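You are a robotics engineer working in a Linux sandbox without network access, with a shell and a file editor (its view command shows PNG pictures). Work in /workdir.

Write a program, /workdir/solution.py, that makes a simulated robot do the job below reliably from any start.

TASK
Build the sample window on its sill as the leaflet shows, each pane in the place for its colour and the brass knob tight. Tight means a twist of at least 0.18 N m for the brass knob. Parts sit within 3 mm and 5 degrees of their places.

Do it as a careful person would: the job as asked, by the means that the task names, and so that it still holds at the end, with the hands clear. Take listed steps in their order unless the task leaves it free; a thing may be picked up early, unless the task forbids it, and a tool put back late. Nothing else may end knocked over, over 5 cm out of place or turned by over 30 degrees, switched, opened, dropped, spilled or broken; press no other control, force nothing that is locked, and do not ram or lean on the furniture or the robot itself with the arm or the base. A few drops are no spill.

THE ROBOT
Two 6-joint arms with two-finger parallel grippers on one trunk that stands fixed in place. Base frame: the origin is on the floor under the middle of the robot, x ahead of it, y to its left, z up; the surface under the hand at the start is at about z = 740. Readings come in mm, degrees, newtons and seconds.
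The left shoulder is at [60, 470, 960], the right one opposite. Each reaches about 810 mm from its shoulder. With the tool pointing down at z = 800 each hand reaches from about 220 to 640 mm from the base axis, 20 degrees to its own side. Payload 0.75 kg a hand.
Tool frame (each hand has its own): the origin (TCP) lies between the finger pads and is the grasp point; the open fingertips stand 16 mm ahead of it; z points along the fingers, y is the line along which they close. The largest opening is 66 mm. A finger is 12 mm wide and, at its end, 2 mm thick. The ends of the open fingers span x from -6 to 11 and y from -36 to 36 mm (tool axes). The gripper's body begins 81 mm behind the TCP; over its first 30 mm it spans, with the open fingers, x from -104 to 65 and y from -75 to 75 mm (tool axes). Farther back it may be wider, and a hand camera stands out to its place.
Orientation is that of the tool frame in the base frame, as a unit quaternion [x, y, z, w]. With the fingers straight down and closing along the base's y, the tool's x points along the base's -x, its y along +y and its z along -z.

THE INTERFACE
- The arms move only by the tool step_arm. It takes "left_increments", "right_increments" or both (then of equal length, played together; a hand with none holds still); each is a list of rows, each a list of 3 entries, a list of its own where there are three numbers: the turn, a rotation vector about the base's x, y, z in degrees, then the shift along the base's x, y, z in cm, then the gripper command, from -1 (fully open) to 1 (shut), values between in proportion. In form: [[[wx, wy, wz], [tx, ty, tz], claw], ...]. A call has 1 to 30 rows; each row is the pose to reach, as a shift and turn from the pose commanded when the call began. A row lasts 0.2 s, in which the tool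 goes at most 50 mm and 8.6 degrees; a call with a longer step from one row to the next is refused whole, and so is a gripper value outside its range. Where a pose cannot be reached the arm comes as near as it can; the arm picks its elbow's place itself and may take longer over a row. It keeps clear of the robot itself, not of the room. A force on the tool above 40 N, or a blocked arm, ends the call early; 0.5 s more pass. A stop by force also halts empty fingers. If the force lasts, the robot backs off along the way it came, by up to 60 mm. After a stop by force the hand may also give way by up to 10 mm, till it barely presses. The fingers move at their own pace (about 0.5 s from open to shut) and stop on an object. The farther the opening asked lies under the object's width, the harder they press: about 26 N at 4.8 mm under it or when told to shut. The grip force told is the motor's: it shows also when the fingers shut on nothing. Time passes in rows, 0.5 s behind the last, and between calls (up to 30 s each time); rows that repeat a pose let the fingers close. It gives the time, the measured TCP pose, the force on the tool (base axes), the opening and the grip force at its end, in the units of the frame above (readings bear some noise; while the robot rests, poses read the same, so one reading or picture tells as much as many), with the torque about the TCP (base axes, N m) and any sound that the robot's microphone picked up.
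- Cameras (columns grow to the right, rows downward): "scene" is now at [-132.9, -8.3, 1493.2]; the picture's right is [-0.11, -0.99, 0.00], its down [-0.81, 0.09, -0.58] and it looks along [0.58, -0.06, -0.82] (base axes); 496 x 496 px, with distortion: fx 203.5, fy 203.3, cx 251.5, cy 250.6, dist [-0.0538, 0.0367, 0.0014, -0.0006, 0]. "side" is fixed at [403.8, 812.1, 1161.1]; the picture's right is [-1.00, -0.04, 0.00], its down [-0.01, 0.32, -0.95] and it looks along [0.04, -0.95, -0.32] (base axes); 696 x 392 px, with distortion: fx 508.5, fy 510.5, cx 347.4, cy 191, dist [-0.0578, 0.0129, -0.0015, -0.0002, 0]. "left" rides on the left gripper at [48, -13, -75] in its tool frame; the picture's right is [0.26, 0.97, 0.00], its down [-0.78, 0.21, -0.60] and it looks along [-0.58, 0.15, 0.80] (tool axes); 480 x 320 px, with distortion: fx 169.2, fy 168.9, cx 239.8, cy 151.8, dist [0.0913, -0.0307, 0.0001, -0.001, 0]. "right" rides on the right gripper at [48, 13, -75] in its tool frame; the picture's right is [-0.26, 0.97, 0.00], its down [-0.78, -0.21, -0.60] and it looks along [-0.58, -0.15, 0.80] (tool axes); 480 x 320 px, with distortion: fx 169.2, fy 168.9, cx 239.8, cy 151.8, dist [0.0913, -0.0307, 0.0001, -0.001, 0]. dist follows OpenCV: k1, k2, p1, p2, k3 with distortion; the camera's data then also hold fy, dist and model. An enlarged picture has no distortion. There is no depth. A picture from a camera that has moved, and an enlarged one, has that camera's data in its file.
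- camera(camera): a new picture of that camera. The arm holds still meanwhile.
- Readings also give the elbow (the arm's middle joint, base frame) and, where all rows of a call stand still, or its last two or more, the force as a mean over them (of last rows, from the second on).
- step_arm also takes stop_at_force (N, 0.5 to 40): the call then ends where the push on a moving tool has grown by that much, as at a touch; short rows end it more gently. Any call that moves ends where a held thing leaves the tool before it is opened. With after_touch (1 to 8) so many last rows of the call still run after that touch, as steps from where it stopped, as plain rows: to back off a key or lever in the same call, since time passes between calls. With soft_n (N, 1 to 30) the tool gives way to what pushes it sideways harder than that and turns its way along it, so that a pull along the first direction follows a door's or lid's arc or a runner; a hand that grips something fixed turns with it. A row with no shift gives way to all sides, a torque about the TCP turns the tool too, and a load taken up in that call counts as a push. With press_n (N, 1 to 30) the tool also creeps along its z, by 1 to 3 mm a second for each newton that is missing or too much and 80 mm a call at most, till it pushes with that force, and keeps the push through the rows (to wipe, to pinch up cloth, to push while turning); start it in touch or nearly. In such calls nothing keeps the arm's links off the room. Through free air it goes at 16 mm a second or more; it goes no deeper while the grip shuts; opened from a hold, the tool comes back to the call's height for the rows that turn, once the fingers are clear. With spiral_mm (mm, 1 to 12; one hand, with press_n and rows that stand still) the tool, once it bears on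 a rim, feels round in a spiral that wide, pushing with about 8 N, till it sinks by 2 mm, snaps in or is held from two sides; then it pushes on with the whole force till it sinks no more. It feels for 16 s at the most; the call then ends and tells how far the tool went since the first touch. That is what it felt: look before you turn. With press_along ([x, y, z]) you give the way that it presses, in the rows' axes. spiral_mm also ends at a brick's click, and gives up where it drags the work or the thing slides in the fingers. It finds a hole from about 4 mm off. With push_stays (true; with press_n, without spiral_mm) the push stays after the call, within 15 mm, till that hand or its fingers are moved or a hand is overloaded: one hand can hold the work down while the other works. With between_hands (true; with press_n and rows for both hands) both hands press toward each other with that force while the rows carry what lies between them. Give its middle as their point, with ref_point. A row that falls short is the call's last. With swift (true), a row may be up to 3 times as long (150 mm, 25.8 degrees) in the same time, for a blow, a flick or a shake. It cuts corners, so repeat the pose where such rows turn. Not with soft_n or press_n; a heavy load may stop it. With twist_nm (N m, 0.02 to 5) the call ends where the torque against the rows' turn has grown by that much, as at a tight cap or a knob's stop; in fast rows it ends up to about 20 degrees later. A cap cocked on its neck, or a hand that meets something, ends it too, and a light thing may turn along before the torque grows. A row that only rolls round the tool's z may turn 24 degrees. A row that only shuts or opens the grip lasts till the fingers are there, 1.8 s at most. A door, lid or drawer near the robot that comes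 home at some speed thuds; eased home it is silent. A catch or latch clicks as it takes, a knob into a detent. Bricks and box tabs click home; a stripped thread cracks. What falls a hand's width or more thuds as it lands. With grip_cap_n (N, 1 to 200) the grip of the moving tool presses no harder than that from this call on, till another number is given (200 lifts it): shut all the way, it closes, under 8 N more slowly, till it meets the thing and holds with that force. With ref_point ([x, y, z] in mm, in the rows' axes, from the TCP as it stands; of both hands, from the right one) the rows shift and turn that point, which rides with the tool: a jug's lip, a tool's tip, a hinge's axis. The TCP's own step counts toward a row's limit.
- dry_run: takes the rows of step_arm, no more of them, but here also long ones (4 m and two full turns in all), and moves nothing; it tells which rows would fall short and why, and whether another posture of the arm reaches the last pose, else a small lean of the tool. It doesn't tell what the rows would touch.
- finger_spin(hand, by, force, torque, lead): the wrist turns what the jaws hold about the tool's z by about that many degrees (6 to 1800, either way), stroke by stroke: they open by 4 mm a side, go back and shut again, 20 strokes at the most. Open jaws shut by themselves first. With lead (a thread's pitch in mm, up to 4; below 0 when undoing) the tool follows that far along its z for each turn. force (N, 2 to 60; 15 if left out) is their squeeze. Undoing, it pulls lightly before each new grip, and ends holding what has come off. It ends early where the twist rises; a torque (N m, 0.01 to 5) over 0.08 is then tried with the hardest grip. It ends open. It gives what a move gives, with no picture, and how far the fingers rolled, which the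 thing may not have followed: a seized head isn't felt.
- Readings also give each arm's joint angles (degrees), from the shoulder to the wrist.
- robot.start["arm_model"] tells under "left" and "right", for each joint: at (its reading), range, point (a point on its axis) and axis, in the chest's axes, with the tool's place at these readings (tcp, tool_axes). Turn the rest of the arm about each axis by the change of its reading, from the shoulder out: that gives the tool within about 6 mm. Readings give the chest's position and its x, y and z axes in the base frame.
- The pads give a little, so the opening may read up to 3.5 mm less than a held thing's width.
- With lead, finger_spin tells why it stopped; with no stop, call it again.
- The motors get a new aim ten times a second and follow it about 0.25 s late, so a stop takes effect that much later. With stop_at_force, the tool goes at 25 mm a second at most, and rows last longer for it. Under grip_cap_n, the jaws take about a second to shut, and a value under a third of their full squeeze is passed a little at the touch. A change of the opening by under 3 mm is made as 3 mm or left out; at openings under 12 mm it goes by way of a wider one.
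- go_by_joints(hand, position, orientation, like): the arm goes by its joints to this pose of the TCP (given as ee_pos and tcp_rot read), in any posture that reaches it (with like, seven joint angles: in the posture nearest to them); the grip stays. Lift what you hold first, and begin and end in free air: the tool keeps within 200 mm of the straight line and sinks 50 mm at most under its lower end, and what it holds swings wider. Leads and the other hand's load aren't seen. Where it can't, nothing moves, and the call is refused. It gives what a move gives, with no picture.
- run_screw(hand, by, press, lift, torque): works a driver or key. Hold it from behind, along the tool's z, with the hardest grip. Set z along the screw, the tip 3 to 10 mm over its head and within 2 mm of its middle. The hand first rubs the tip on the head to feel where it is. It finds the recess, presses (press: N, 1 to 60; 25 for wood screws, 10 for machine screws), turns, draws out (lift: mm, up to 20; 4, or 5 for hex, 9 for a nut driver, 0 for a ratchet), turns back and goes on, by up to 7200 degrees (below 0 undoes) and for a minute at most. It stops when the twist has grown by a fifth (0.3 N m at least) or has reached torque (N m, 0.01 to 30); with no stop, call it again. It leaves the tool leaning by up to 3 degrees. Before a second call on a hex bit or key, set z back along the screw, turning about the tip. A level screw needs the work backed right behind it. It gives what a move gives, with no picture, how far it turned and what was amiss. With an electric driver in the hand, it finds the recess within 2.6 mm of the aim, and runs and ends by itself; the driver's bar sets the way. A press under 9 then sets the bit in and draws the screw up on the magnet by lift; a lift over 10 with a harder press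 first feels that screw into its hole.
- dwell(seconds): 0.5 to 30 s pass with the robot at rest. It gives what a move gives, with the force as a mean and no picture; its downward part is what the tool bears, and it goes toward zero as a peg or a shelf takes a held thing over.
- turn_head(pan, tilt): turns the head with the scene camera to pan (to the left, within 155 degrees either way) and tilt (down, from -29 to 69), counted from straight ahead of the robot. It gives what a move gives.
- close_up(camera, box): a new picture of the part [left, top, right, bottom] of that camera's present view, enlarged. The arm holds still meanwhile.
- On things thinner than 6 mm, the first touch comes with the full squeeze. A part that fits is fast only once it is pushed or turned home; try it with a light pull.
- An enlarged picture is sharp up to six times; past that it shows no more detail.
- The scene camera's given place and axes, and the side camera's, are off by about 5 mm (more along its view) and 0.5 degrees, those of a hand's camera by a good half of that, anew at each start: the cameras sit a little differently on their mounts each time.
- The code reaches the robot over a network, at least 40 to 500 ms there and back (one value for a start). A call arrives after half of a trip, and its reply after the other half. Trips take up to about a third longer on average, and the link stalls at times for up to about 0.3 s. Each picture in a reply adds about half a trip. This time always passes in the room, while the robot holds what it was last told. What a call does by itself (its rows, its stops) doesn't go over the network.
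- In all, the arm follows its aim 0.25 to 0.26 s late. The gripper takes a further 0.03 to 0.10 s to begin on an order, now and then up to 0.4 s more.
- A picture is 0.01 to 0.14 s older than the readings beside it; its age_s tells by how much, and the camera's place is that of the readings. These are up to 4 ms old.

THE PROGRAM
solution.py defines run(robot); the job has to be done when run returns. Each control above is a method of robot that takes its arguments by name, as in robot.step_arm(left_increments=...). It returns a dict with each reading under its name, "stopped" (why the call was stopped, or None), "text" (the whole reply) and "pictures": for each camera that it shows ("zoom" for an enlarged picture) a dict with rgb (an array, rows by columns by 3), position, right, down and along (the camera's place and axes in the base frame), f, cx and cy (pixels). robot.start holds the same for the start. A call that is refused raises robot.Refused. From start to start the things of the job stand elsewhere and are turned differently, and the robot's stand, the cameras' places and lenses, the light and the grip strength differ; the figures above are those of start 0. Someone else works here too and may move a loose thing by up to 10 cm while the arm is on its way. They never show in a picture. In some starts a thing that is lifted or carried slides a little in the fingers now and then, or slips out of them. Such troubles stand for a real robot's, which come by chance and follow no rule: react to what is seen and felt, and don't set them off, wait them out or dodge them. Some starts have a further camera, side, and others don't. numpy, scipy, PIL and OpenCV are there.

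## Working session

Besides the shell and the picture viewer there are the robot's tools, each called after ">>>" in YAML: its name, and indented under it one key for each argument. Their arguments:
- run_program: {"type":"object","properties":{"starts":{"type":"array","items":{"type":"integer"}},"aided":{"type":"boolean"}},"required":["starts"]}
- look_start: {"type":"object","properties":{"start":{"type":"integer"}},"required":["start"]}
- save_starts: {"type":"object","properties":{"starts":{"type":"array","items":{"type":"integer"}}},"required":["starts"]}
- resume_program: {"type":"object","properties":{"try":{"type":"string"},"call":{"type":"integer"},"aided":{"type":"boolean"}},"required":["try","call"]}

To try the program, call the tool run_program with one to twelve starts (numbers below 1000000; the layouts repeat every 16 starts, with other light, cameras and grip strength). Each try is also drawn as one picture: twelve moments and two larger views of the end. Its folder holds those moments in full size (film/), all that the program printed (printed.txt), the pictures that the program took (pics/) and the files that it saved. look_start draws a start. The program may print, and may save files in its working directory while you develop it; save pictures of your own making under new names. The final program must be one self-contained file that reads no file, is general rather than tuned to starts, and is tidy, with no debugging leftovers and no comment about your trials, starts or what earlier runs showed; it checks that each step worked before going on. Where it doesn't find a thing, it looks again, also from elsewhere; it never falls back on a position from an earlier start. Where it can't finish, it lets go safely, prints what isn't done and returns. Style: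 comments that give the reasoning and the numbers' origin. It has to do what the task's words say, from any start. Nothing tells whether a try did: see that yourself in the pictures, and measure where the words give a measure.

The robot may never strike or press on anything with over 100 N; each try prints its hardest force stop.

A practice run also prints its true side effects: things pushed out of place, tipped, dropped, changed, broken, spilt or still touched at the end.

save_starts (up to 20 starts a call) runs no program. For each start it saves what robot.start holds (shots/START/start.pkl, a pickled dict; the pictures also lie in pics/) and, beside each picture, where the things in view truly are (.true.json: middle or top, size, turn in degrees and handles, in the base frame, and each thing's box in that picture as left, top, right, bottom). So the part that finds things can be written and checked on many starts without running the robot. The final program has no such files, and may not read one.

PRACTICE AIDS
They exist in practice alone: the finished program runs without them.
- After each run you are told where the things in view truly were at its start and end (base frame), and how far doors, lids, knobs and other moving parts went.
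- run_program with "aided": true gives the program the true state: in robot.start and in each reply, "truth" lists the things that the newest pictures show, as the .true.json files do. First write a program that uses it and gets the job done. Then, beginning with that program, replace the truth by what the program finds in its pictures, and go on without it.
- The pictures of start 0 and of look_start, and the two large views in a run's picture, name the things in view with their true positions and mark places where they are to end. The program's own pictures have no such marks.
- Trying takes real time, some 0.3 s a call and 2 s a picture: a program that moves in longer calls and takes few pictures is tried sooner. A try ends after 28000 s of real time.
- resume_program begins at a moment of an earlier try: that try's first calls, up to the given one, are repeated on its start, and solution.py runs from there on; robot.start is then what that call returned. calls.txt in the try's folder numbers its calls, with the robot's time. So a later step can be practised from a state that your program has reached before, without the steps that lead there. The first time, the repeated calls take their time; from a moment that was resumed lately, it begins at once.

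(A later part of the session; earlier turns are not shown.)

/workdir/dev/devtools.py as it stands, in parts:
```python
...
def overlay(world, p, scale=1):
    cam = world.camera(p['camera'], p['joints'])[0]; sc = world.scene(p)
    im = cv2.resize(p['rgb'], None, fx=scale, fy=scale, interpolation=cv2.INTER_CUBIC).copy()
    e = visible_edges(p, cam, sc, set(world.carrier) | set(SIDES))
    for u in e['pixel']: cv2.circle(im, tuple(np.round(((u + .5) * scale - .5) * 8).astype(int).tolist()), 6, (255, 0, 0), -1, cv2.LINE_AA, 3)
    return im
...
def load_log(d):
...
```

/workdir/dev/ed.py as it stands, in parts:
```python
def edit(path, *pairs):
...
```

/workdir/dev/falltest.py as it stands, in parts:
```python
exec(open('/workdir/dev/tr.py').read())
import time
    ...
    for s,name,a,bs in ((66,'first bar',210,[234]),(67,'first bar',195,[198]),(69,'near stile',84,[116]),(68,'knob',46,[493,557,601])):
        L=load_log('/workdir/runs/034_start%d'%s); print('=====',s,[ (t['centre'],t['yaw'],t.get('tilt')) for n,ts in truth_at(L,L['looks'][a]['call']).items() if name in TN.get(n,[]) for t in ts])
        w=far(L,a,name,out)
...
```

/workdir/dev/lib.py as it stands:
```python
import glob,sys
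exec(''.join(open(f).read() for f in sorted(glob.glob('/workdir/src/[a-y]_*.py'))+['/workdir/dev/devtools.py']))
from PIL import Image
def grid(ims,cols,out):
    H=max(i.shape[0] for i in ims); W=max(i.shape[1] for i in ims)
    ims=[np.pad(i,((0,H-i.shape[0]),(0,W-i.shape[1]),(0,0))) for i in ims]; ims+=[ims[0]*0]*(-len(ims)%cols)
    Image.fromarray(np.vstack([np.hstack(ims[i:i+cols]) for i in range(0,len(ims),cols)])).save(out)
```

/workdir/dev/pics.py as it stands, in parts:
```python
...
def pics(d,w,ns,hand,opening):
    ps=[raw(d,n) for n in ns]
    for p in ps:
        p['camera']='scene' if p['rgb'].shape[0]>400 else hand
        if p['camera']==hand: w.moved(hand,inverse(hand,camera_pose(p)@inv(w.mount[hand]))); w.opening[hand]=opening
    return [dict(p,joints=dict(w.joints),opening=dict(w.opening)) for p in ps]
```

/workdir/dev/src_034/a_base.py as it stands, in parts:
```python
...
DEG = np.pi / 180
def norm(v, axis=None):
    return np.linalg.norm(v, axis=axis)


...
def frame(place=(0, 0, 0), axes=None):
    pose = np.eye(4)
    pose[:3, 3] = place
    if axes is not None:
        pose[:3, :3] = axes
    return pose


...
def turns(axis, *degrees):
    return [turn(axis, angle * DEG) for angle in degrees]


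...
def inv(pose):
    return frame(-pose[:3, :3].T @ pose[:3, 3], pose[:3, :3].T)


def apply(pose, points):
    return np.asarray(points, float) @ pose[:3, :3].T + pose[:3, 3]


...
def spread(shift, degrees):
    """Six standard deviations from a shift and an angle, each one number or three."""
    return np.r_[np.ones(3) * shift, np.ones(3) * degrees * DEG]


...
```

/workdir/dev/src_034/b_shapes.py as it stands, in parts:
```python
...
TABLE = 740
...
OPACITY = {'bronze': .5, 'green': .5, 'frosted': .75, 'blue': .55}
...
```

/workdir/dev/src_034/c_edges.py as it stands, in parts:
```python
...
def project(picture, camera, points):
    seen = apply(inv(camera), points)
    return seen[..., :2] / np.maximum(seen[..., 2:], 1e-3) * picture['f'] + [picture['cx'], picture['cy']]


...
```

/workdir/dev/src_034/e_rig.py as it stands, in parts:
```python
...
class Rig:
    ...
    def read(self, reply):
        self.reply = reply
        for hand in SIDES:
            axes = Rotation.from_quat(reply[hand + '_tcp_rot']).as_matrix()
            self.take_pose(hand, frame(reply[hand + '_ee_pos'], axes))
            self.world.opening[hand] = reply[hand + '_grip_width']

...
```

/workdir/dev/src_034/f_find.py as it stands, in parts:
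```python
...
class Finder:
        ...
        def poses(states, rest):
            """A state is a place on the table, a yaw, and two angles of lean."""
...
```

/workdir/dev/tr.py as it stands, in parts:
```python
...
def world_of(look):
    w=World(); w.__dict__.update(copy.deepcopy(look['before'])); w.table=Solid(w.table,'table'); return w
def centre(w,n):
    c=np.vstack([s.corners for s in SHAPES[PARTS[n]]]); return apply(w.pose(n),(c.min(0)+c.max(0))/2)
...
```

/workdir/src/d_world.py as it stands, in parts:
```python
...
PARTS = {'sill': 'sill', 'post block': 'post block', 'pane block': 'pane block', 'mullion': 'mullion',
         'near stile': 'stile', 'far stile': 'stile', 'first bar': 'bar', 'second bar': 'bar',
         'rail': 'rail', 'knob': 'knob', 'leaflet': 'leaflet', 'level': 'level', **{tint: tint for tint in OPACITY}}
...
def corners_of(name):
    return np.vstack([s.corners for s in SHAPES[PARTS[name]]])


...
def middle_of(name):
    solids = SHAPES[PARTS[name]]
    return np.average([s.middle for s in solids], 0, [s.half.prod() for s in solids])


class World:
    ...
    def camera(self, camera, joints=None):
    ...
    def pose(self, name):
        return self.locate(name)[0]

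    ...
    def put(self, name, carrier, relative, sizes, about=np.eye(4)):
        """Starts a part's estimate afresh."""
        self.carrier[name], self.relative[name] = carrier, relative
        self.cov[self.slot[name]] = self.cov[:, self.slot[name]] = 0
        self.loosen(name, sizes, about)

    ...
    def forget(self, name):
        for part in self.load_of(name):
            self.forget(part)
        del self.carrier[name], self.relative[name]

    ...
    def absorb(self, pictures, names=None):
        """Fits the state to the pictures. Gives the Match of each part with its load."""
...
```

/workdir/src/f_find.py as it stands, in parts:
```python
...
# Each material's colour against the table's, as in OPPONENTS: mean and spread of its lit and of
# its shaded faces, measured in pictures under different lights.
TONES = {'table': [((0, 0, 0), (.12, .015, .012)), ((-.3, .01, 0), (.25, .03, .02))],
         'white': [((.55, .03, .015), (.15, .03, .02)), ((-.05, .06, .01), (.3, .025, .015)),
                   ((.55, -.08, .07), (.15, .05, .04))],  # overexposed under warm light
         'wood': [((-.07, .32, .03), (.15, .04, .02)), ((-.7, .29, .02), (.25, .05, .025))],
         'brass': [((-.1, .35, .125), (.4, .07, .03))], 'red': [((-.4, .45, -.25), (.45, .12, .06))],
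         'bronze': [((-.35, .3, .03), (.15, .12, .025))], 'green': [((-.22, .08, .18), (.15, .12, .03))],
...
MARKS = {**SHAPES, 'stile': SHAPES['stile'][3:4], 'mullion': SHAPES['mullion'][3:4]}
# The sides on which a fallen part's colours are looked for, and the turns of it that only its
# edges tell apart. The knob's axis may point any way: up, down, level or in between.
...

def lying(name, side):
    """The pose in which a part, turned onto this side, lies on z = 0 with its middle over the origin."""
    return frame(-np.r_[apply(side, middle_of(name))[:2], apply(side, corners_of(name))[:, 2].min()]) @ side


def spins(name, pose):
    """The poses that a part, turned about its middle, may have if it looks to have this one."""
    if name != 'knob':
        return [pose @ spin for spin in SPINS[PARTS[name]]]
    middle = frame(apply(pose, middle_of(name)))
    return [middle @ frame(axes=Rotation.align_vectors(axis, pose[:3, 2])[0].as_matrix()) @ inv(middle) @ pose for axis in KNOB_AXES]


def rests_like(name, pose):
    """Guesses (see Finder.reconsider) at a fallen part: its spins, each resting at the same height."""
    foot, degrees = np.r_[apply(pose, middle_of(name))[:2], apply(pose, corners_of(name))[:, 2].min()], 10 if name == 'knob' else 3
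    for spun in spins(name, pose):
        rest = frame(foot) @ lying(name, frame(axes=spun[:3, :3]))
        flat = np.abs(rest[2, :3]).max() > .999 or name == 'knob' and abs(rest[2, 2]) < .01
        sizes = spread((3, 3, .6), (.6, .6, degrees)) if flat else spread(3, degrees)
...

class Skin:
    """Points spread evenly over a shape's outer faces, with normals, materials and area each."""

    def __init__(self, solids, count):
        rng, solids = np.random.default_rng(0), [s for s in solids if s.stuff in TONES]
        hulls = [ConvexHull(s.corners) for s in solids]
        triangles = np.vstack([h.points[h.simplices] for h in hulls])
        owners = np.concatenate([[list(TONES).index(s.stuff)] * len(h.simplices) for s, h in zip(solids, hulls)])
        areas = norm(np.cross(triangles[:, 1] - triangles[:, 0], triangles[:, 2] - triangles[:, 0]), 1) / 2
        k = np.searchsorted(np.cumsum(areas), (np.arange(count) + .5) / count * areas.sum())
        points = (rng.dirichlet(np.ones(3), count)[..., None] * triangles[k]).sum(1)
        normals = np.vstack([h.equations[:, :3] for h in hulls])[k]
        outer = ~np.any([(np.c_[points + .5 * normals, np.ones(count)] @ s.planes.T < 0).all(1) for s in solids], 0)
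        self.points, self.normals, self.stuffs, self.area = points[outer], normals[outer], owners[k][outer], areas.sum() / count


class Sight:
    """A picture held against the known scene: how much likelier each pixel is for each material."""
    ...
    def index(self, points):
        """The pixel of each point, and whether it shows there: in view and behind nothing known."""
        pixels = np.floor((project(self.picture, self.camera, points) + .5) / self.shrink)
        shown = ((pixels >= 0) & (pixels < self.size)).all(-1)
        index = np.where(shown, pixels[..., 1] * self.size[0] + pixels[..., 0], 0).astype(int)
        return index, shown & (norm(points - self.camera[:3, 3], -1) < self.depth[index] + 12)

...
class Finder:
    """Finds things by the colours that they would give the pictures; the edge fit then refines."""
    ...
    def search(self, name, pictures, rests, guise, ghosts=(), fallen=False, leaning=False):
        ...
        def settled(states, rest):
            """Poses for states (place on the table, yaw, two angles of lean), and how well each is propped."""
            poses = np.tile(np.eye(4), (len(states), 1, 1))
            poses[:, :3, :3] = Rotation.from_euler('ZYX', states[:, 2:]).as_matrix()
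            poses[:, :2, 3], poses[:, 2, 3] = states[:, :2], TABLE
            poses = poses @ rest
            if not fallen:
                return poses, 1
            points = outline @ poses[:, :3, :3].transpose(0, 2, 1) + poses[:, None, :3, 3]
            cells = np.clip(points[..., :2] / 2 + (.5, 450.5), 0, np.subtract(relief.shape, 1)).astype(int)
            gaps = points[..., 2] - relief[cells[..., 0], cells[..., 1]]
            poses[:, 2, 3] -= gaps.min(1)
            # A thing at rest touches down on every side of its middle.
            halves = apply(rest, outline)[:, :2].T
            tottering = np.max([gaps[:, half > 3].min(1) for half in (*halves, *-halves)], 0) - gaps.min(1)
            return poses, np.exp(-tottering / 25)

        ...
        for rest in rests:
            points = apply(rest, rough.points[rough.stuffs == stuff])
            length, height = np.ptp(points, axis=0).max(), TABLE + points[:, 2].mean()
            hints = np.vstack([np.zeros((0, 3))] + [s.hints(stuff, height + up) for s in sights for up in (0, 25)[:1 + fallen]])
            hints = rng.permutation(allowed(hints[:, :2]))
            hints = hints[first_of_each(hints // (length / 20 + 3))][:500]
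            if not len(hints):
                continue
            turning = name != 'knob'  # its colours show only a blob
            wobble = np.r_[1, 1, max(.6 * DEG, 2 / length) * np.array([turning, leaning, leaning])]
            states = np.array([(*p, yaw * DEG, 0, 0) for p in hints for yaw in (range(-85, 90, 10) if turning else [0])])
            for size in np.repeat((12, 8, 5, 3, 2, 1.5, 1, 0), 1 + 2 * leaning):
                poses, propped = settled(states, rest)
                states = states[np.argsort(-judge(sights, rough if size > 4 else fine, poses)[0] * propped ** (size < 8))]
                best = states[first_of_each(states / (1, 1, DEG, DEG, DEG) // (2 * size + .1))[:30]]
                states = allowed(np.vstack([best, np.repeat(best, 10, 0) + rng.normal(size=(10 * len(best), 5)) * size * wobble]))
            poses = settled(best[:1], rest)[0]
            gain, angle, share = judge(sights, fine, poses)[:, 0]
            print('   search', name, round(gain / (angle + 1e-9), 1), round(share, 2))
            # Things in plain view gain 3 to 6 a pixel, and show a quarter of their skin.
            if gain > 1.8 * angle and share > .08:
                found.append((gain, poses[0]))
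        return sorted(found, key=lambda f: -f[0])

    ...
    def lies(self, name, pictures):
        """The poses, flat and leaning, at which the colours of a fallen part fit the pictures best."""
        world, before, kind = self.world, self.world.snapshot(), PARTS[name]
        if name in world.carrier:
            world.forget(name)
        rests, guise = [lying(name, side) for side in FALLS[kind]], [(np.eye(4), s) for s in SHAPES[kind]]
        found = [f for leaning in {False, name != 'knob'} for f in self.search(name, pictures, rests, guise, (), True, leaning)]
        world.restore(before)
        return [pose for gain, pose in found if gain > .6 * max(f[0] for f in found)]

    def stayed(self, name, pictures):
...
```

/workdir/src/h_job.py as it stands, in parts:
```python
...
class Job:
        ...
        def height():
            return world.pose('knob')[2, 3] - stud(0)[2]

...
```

View /tmp/a.png

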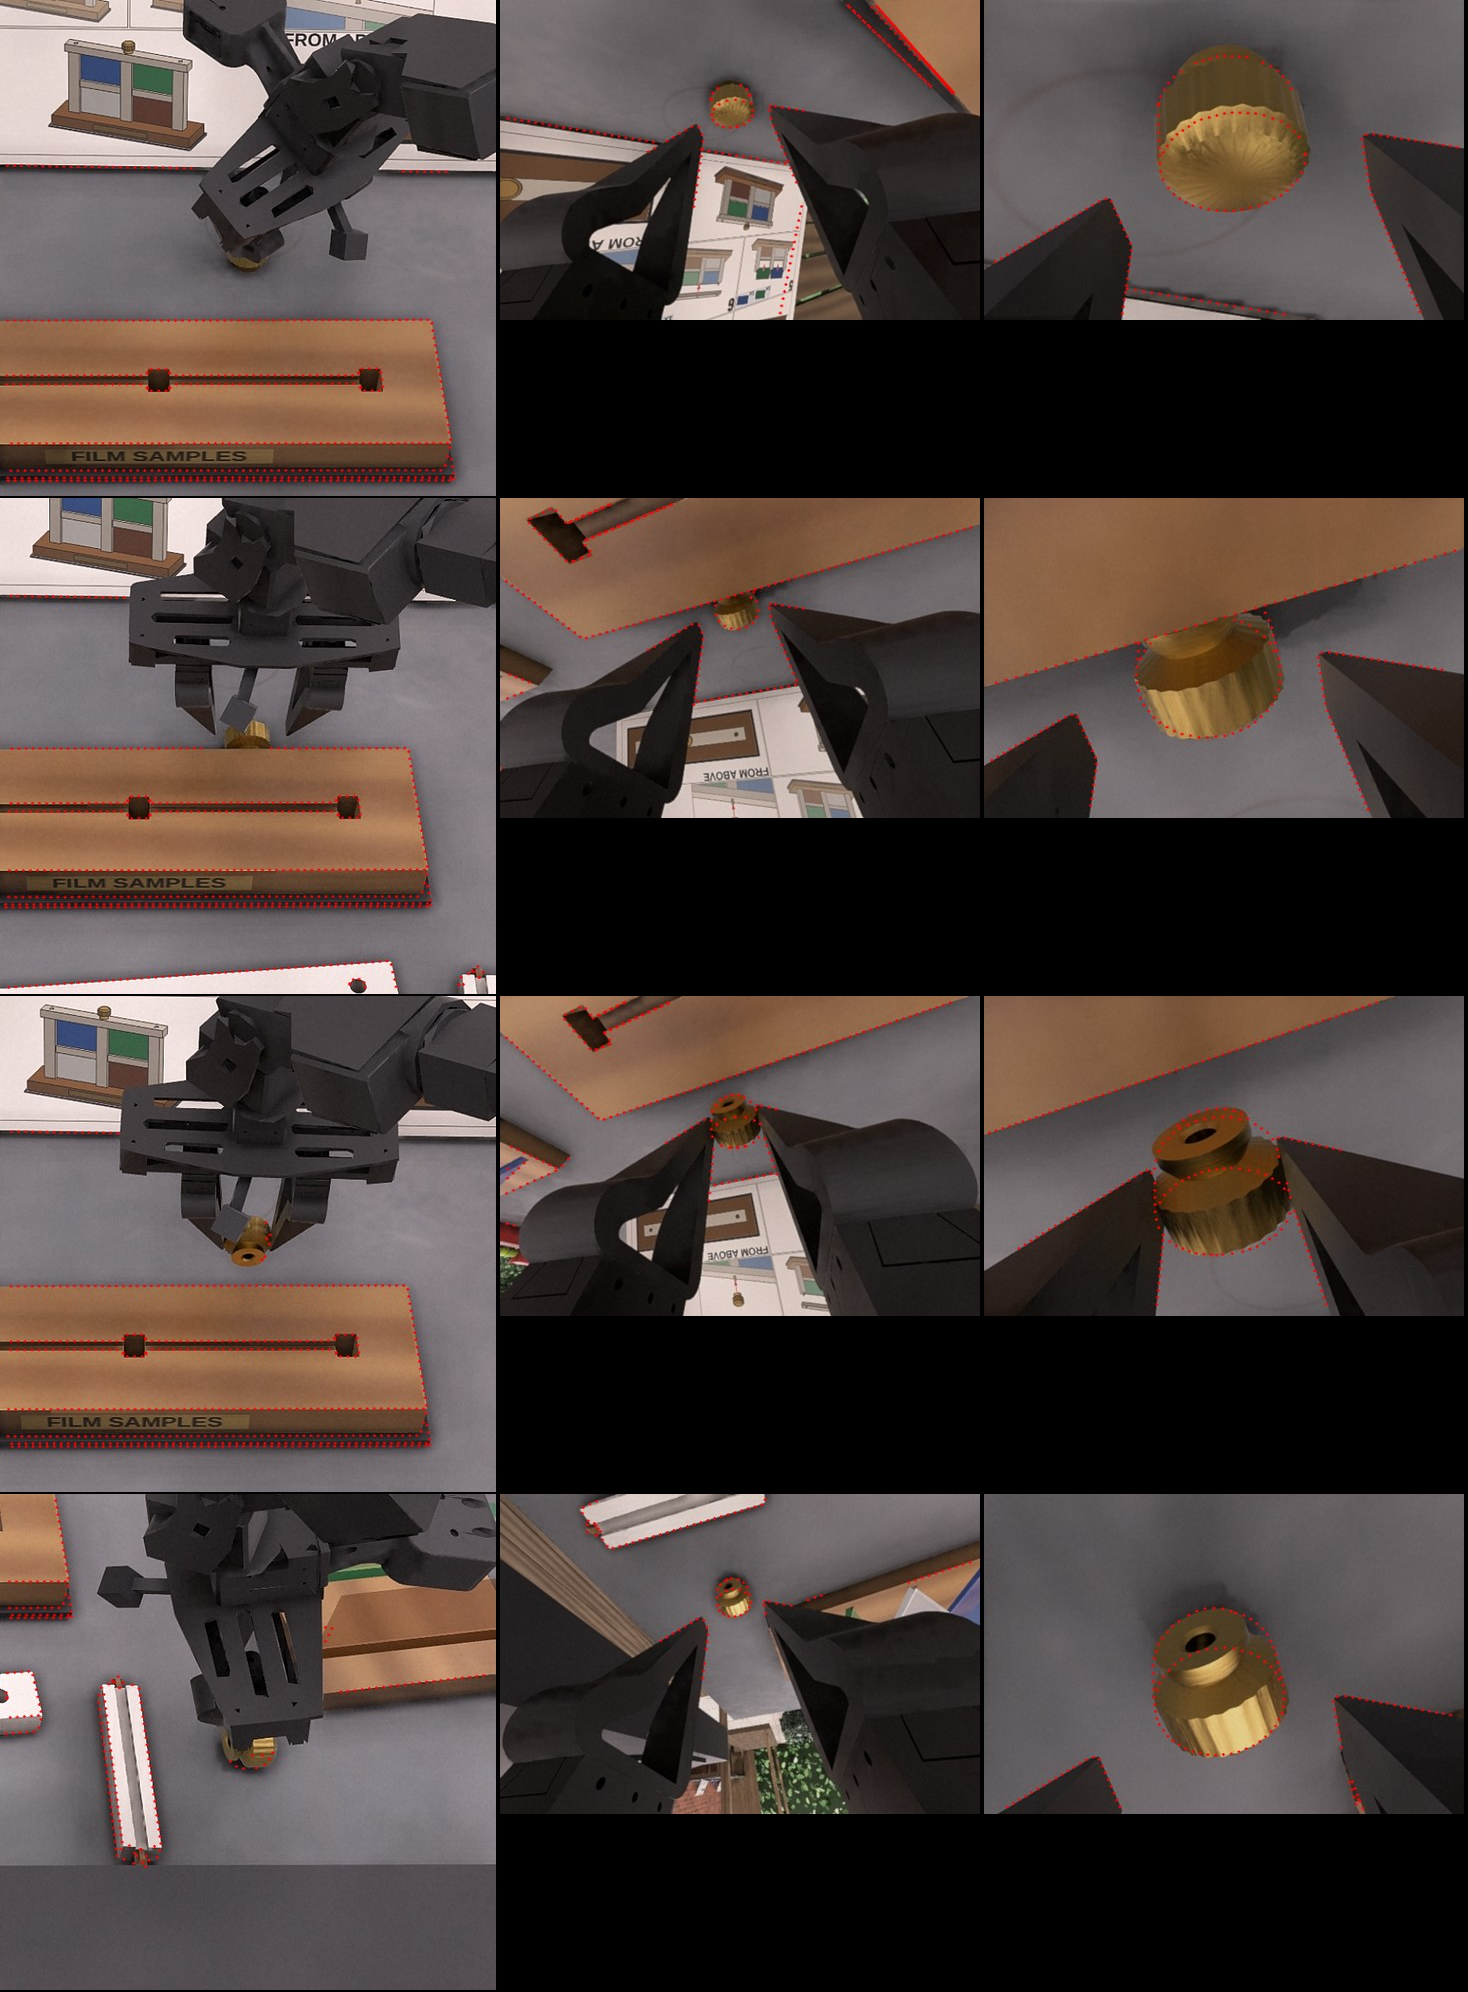

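```bash
cd /workdir; cat > /tmp/e.py <<'E'
exec(open('dev/ed.py').read())
edit('f_find.py',
(("# The sides on which a fallen part's colours","def lying("),'''# The sides on which a fallen part's colours are looked for, and the turns of it that only its edges tell apart.
FALLS = {'knob': turns('y', 0, 90, -90, 180), 'bar': turns('x', 0), 'rail': turns('x', 0), 'stile': turns('y', 90, -90),
         'mullion': turns('y', 90, -90), **{tint: turns('x', 90, 45, -45) for tint in OPACITY}}
SPINS = {'stile': turns('z', 90, 180, 270), 'mullion': turns('z', 90), 'bar': turns('x', 90), 'rail': turns('x', 90, 180, 270)}


'''),
(("def spins(name","class Skin:"),'''def spins(name, pose):
    return [pose] + [pose @ spin for spin in SPINS.get(PARTS[name], [])]


def rests_like(name, pose):
    """Guesses (see Finder.reconsider) at a fallen part: its spins, each resting at the same height."""
    foot = np.r_[apply(pose, middle_of(name))[:2], apply(pose, corners_of(name))[:, 2].min()]
    for spun in spins(name, pose):
        rest = frame(foot) @ lying(name, frame(axes=spun[:3, :3]))
        sizes = spread((3, 3, .6), (.6, .6, 3)) if np.abs(rest[2, :3]).max() > .999 else spread(3, 3)  # flat, or leaning
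        yield None, rest, sizes, inv(rest) @ frame(apply(rest, middle_of(name)))


'''),
('''            poses[:, :2, 3], poses[:, 2, 3] = states[:, :2], TABLE
''','''            poses[:, :2, 3], poses[:, 2, 3] = states[:, :2] - poses[:, :2, 2] * (height - TABLE), TABLE
'''),
('''            turning = name != 'knob'  # its colours show only a blob
            wobble = np.r_[1, 1, max(.6 * DEG, 2 / length) * np.array([turning, leaning, leaning])]
            states = np.array([(*p, yaw * DEG, 0, 0) for p in hints for yaw in (range(-85, 90, 10) if turning else [0])])
''','''            wobble = np.r_[1, 1, max(.6 * DEG, 2 / length) * np.array([1, leaning, leaning])]
            states = np.array([(*p, yaw * DEG, 0, 0) for p in hints for yaw in range(-85, 90, 10)])
'''),
("poses = settled(best[:1], rest)[0]","poses, propped = settled(best[:1], rest)"),
("found.append((gain, poses[0]))","found.append((gain * np.mean(propped), poses[0]))"),
("for leaning in {False, name != 'knob'}","for leaning in (False, True)"),
("        return [pose for gain, pose in found if gain > .6 * max(f[0] for f in found)]\n","""        found.sort(key=lambda f: -f[0])
        print('   lies', ' '.join('%.0f(%.0f)' % (100 * g / found[0][0], np.degrees(np.arccos(np.clip(p[2, 2], -1, 1)))) for g, p in found))
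        # Brass glints, so the knob's edges tell less than its outline does.
        return [pose for gain, pose in found[:1 if name == 'knob' else None] if gain > .6 * found[0][0]]
"""))
E
python3 /tmp/e.py; cat > dev/knobtest.py <<'E'
exec(open('/workdir/dev/tr.py').read())
import time,io,contextlib as cl
out=[]
CASES=[('029_start58',[21,24,40,43,50,200]),('034_start68',[46,493,557,601])]
def crop(w,p,name,scale=None):
    cam=w.camera(p['camera'],p['joints'])[0]; c=project(p,cam,centre(w,name)); r=p['f']*25/norm(cam[:3,3]-centre(w,name)); s=120/r
    im=overlay(w,p,s); c=(c*s).astype(int); im=np.pad(im,((120,120),(120,120),(0,0)))
    return im[max(c[1],0):c[1]+240,max(c[0],0):c[0]+240]
if sys.argv[0].endswith('knobtest.py'):
  for run,looks in CASES:
    L=load_log('/workdir/runs/'+run)
    for i in looks:
        w=world_of(L['looks'][i+1]); w.fallen={'knob'}; pics=L['looks'][i]['pictures']; f=Finder(w); t=time.time(); s=io.StringIO()
        with cl.redirect_stdout(s): poses=f.lies('knob',pics)
        print(run,i,s.getvalue().split('\n')[-2],'%.0fs'%(time.time()-t))
        if not poses: continue
        w.put('knob',*next(rests_like('knob',poses[0]))); q=pics[-1] if len(pics)==3 else pics[1]; out.append(crop(w,q,'knob')); m=w.absorb(pics)['knob']; out.append(crop(w,q,'knob')); print('    ',centre(w,'knob'),w.pose('knob')[:3,2],m)
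  grid(out,8,'/tmp/a.png')
E
python3 dev/knobtest.py
```

```text
Traceback (most recent call last):
  File "/workdir/dev/knobtest.py", line 11, in <module>
    L=load_log('/workdir/runs/'+run)
  File "<string>", line 2405, in load_log
FileNotFoundError: [Errno 2] No such file or directory: '/workdir/runs/029_start58/log.pkl'
```

View /tmp/a.png

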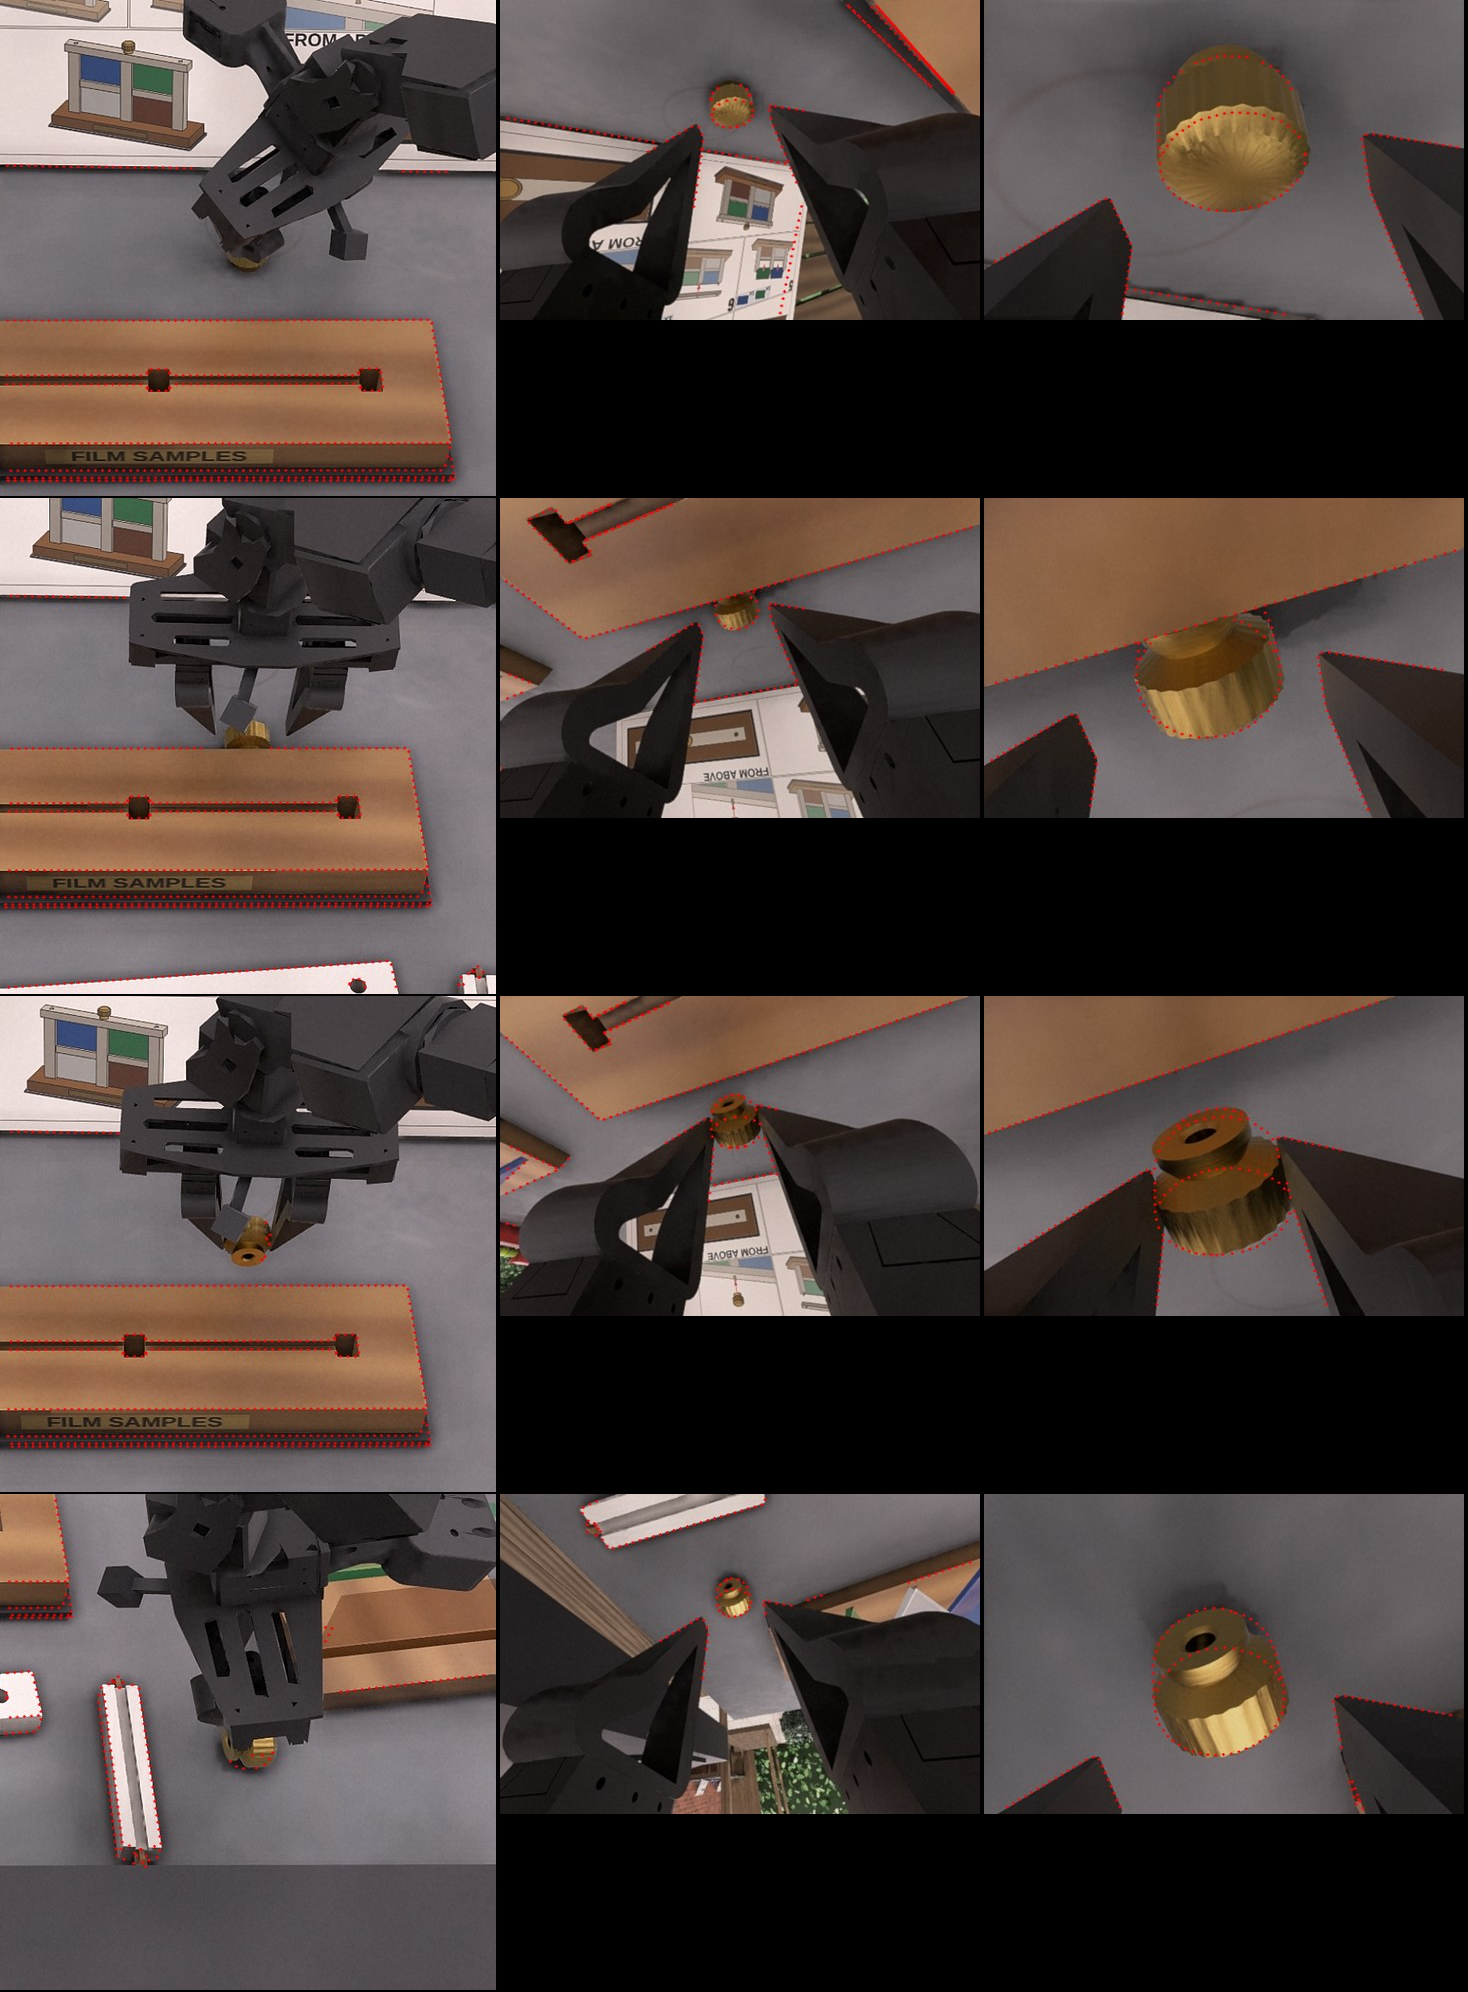

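```bash
cd /workdir; ls -la runs/029_start58 | grep -v "look[0-9]" | head -30; ls runs/027_start39 | grep -v "look[0-9]" | head; du -sh runs; df -h . | tail -1; cat dev/pics.py
```

```text
total 37932
drwxr-xr-x  4 agent agent  12288 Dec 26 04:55 .
drwxr-xr-x 79 agent agent   4096 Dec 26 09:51 ..
drwxr-xr-x  2 agent agent  53248 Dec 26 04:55 .link
drwxr-xr-x  2 agent agent  36864 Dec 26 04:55 pics
-rw-r--r--  1 agent agent  69144 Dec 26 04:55 printed.txt
-rw-r--r--  1 agent agent 121690 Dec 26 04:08 solution.py
-rw-r--r--  1 agent agent 215105 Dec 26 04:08 state_00.pkl
-rw-r--r--  1 agent agent 221386 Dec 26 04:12 state_01.pkl
-rw-r--r--  1 agent agent 221386 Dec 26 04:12 state_02.pkl
-rw-r--r--  1 agent agent 221386 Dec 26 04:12 state_03.pkl
-rw-r--r--  1 agent agent 221386 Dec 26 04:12 state_04.pkl
-rw-r--r--  1 agent agent 221390 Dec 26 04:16 state_05.pkl
-rw-r--r--  1 agent agent 221390 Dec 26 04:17 state_06.pkl
-rw-r--r--  1 agent agent 221390 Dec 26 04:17 state_07.pkl
-rw-r--r--  1 agent agent 222052 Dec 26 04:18 state_08.pkl
-rw-r--r--  1 agent agent 222669 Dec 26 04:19 state_09.pkl
-rw-r--r--  1 agent agent 223348 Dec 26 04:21 state_10.pkl
-rw-r--r--  1 agent agent 224021 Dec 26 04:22 state_11.pkl
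-rw-r--r--  1 agent agent 224745 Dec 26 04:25 state_12.pkl
-rw-r--r--  1 agent agent 225445 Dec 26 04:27 state_13.pkl
-rw-r--r--  1 agent agent 226141 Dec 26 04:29 state_14.pkl
-rw-r--r--  1 agent agent 226799 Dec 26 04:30 state_15.pkl
-rw-r--r--  1 agent agent 227458 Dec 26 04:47 state_16.pkl
-rw-r--r--  1 agent agent 228129 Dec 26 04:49 state_17.pkl
calls.txt
film
film.png
log.pkl
pics
printed.txt
solution.py
state_00.pkl
state_01.pkl
state_02.pkl
14G	runs
/dev/vda        252G   16G   66G  20% /
__name__='x'; exec(open('/workdir/dev/tr.py').read())
import json
def state_world(d,label):
    s=pickle.load(open('%s/state_%s.pkl'%(d,label),'rb')); w=World(); w.__dict__.update(s['world']); w.table=Solid(s['table'],'table'); return w
def raw(d,n):
    p=json.load(open('%s/pics/%03d_zoom.json'%(d,n))); p['rgb']=np.array(Image.open('%s/pics/%03d_zoom.png'%(d,n)).convert('RGB')); return p
def pics(d,w,ns,hand,opening):
    ps=[raw(d,n) for n in ns]
    for p in ps:
        p['camera']='scene' if p['rgb'].shape[0]>400 else hand
        if p['camera']==hand: w.moved(hand,inverse(hand,camera_pose(p)@inv(w.mount[hand]))); w.opening[hand]=opening
    return [dict(p,joints=dict(w.joints),opening=dict(w.opening)) for p in ps]
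```

```bash
cd /workdir; sed -i "s/^CASES=.*/CASES=[('034_start68',[46,493,557,601]),('034_start66',[209])]/" dev/knobtest.py; python3 dev/knobtest.py
```

```text
034_start68 46    lies 100(90) 99(88) 99(39) 97(40) 96(90) 93(66) 89(0) 74(180) 17s
     [592.57   9.24 753.69] [0.02 1.   0.  ] Match(count=np.int64(34), share=np.float64(0.3775086094665961), score=np.float64(0.16040137849380773))
034_start68 493    lies 100(97) 99(97) 98(90) 93(90) 92(151) 91(143) 87(0) 82(180) 11s
     [596.02  11.56 753.28] [ 0.55  0.83 -0.13] Match(count=np.int64(178), share=np.float64(0.2415952261716504), score=np.float64(-1.387684939648537))
034_start68 557    lies 100(95) 99(96) 98(90) 97(90) 86(31) 82(139) 75(0) 67(180) 11s
     [591.8   11.73 757.05] [-0.    1.    0.02] Match(count=np.int64(154), share=np.float64(0.29674736753347425), score=np.float64(-0.602400866290465))
034_start68 601    lies 100(96) 98(96) 97(90) 95(90) 85(43) 81(138) 64(0) 60(180) 11s
     [591.55   7.11 751.65] [ 0.44  0.89 -0.1 ] Match(count=np.int64(169), share=np.float64(0.18625755807442584), score=np.float64(-1.6275671593913585))
034_start66 209    lies 100(180) 100(178) 99(177) 99(0) 87(70) 87(71) 81(90) 79(90) 10s
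     [309.31 211.94 751.6 ] [ 0.  0. -1.] Match(count=np.int64(60), share=np.float64(0.5512399293705429), score=np.float64(1.55879779008814))
```

View /tmp/a.png

```text
read_image /tmp/a.png failed: ret.returncode=1, ret.stderr=b'convert: the picture is 12208x480 pixels; each side may be at most 4096\n'
```

```bash
cd /workdir; cat > /tmp/t.py <<'E'
exec(open('/workdir/dev/tr.py').read())
out=[]
L=load_log('/workdir/runs/034_start68')
first=[i for i,l in enumerate(L['looks']) if len(l['pictures'])==3 and l['pictures'][2]['camera']!='scene'][:3]
for i in [first[0],first[2],493,557,601]:
    w=world_of(L['looks'][i+1]); w.forget('knob'); p=L['looks'][i]['pictures'][-1]; s=Sight(w,p,True); print(s.usable)
    im=lambda a:np.repeat(np.clip(128+a.reshape(s.size[::-1])*16,0,255).astype(np.uint8)[...,None],3,2)
    out+=[p['rgb'],im(s.gain[list(TONES).index('brass')]),im(s.gain[list(TONES).index('dark')])]
grid(out,3,'/tmp/a.png')
E
python3 /tmp/t.py
```

```text
True
True
True
True
True
```

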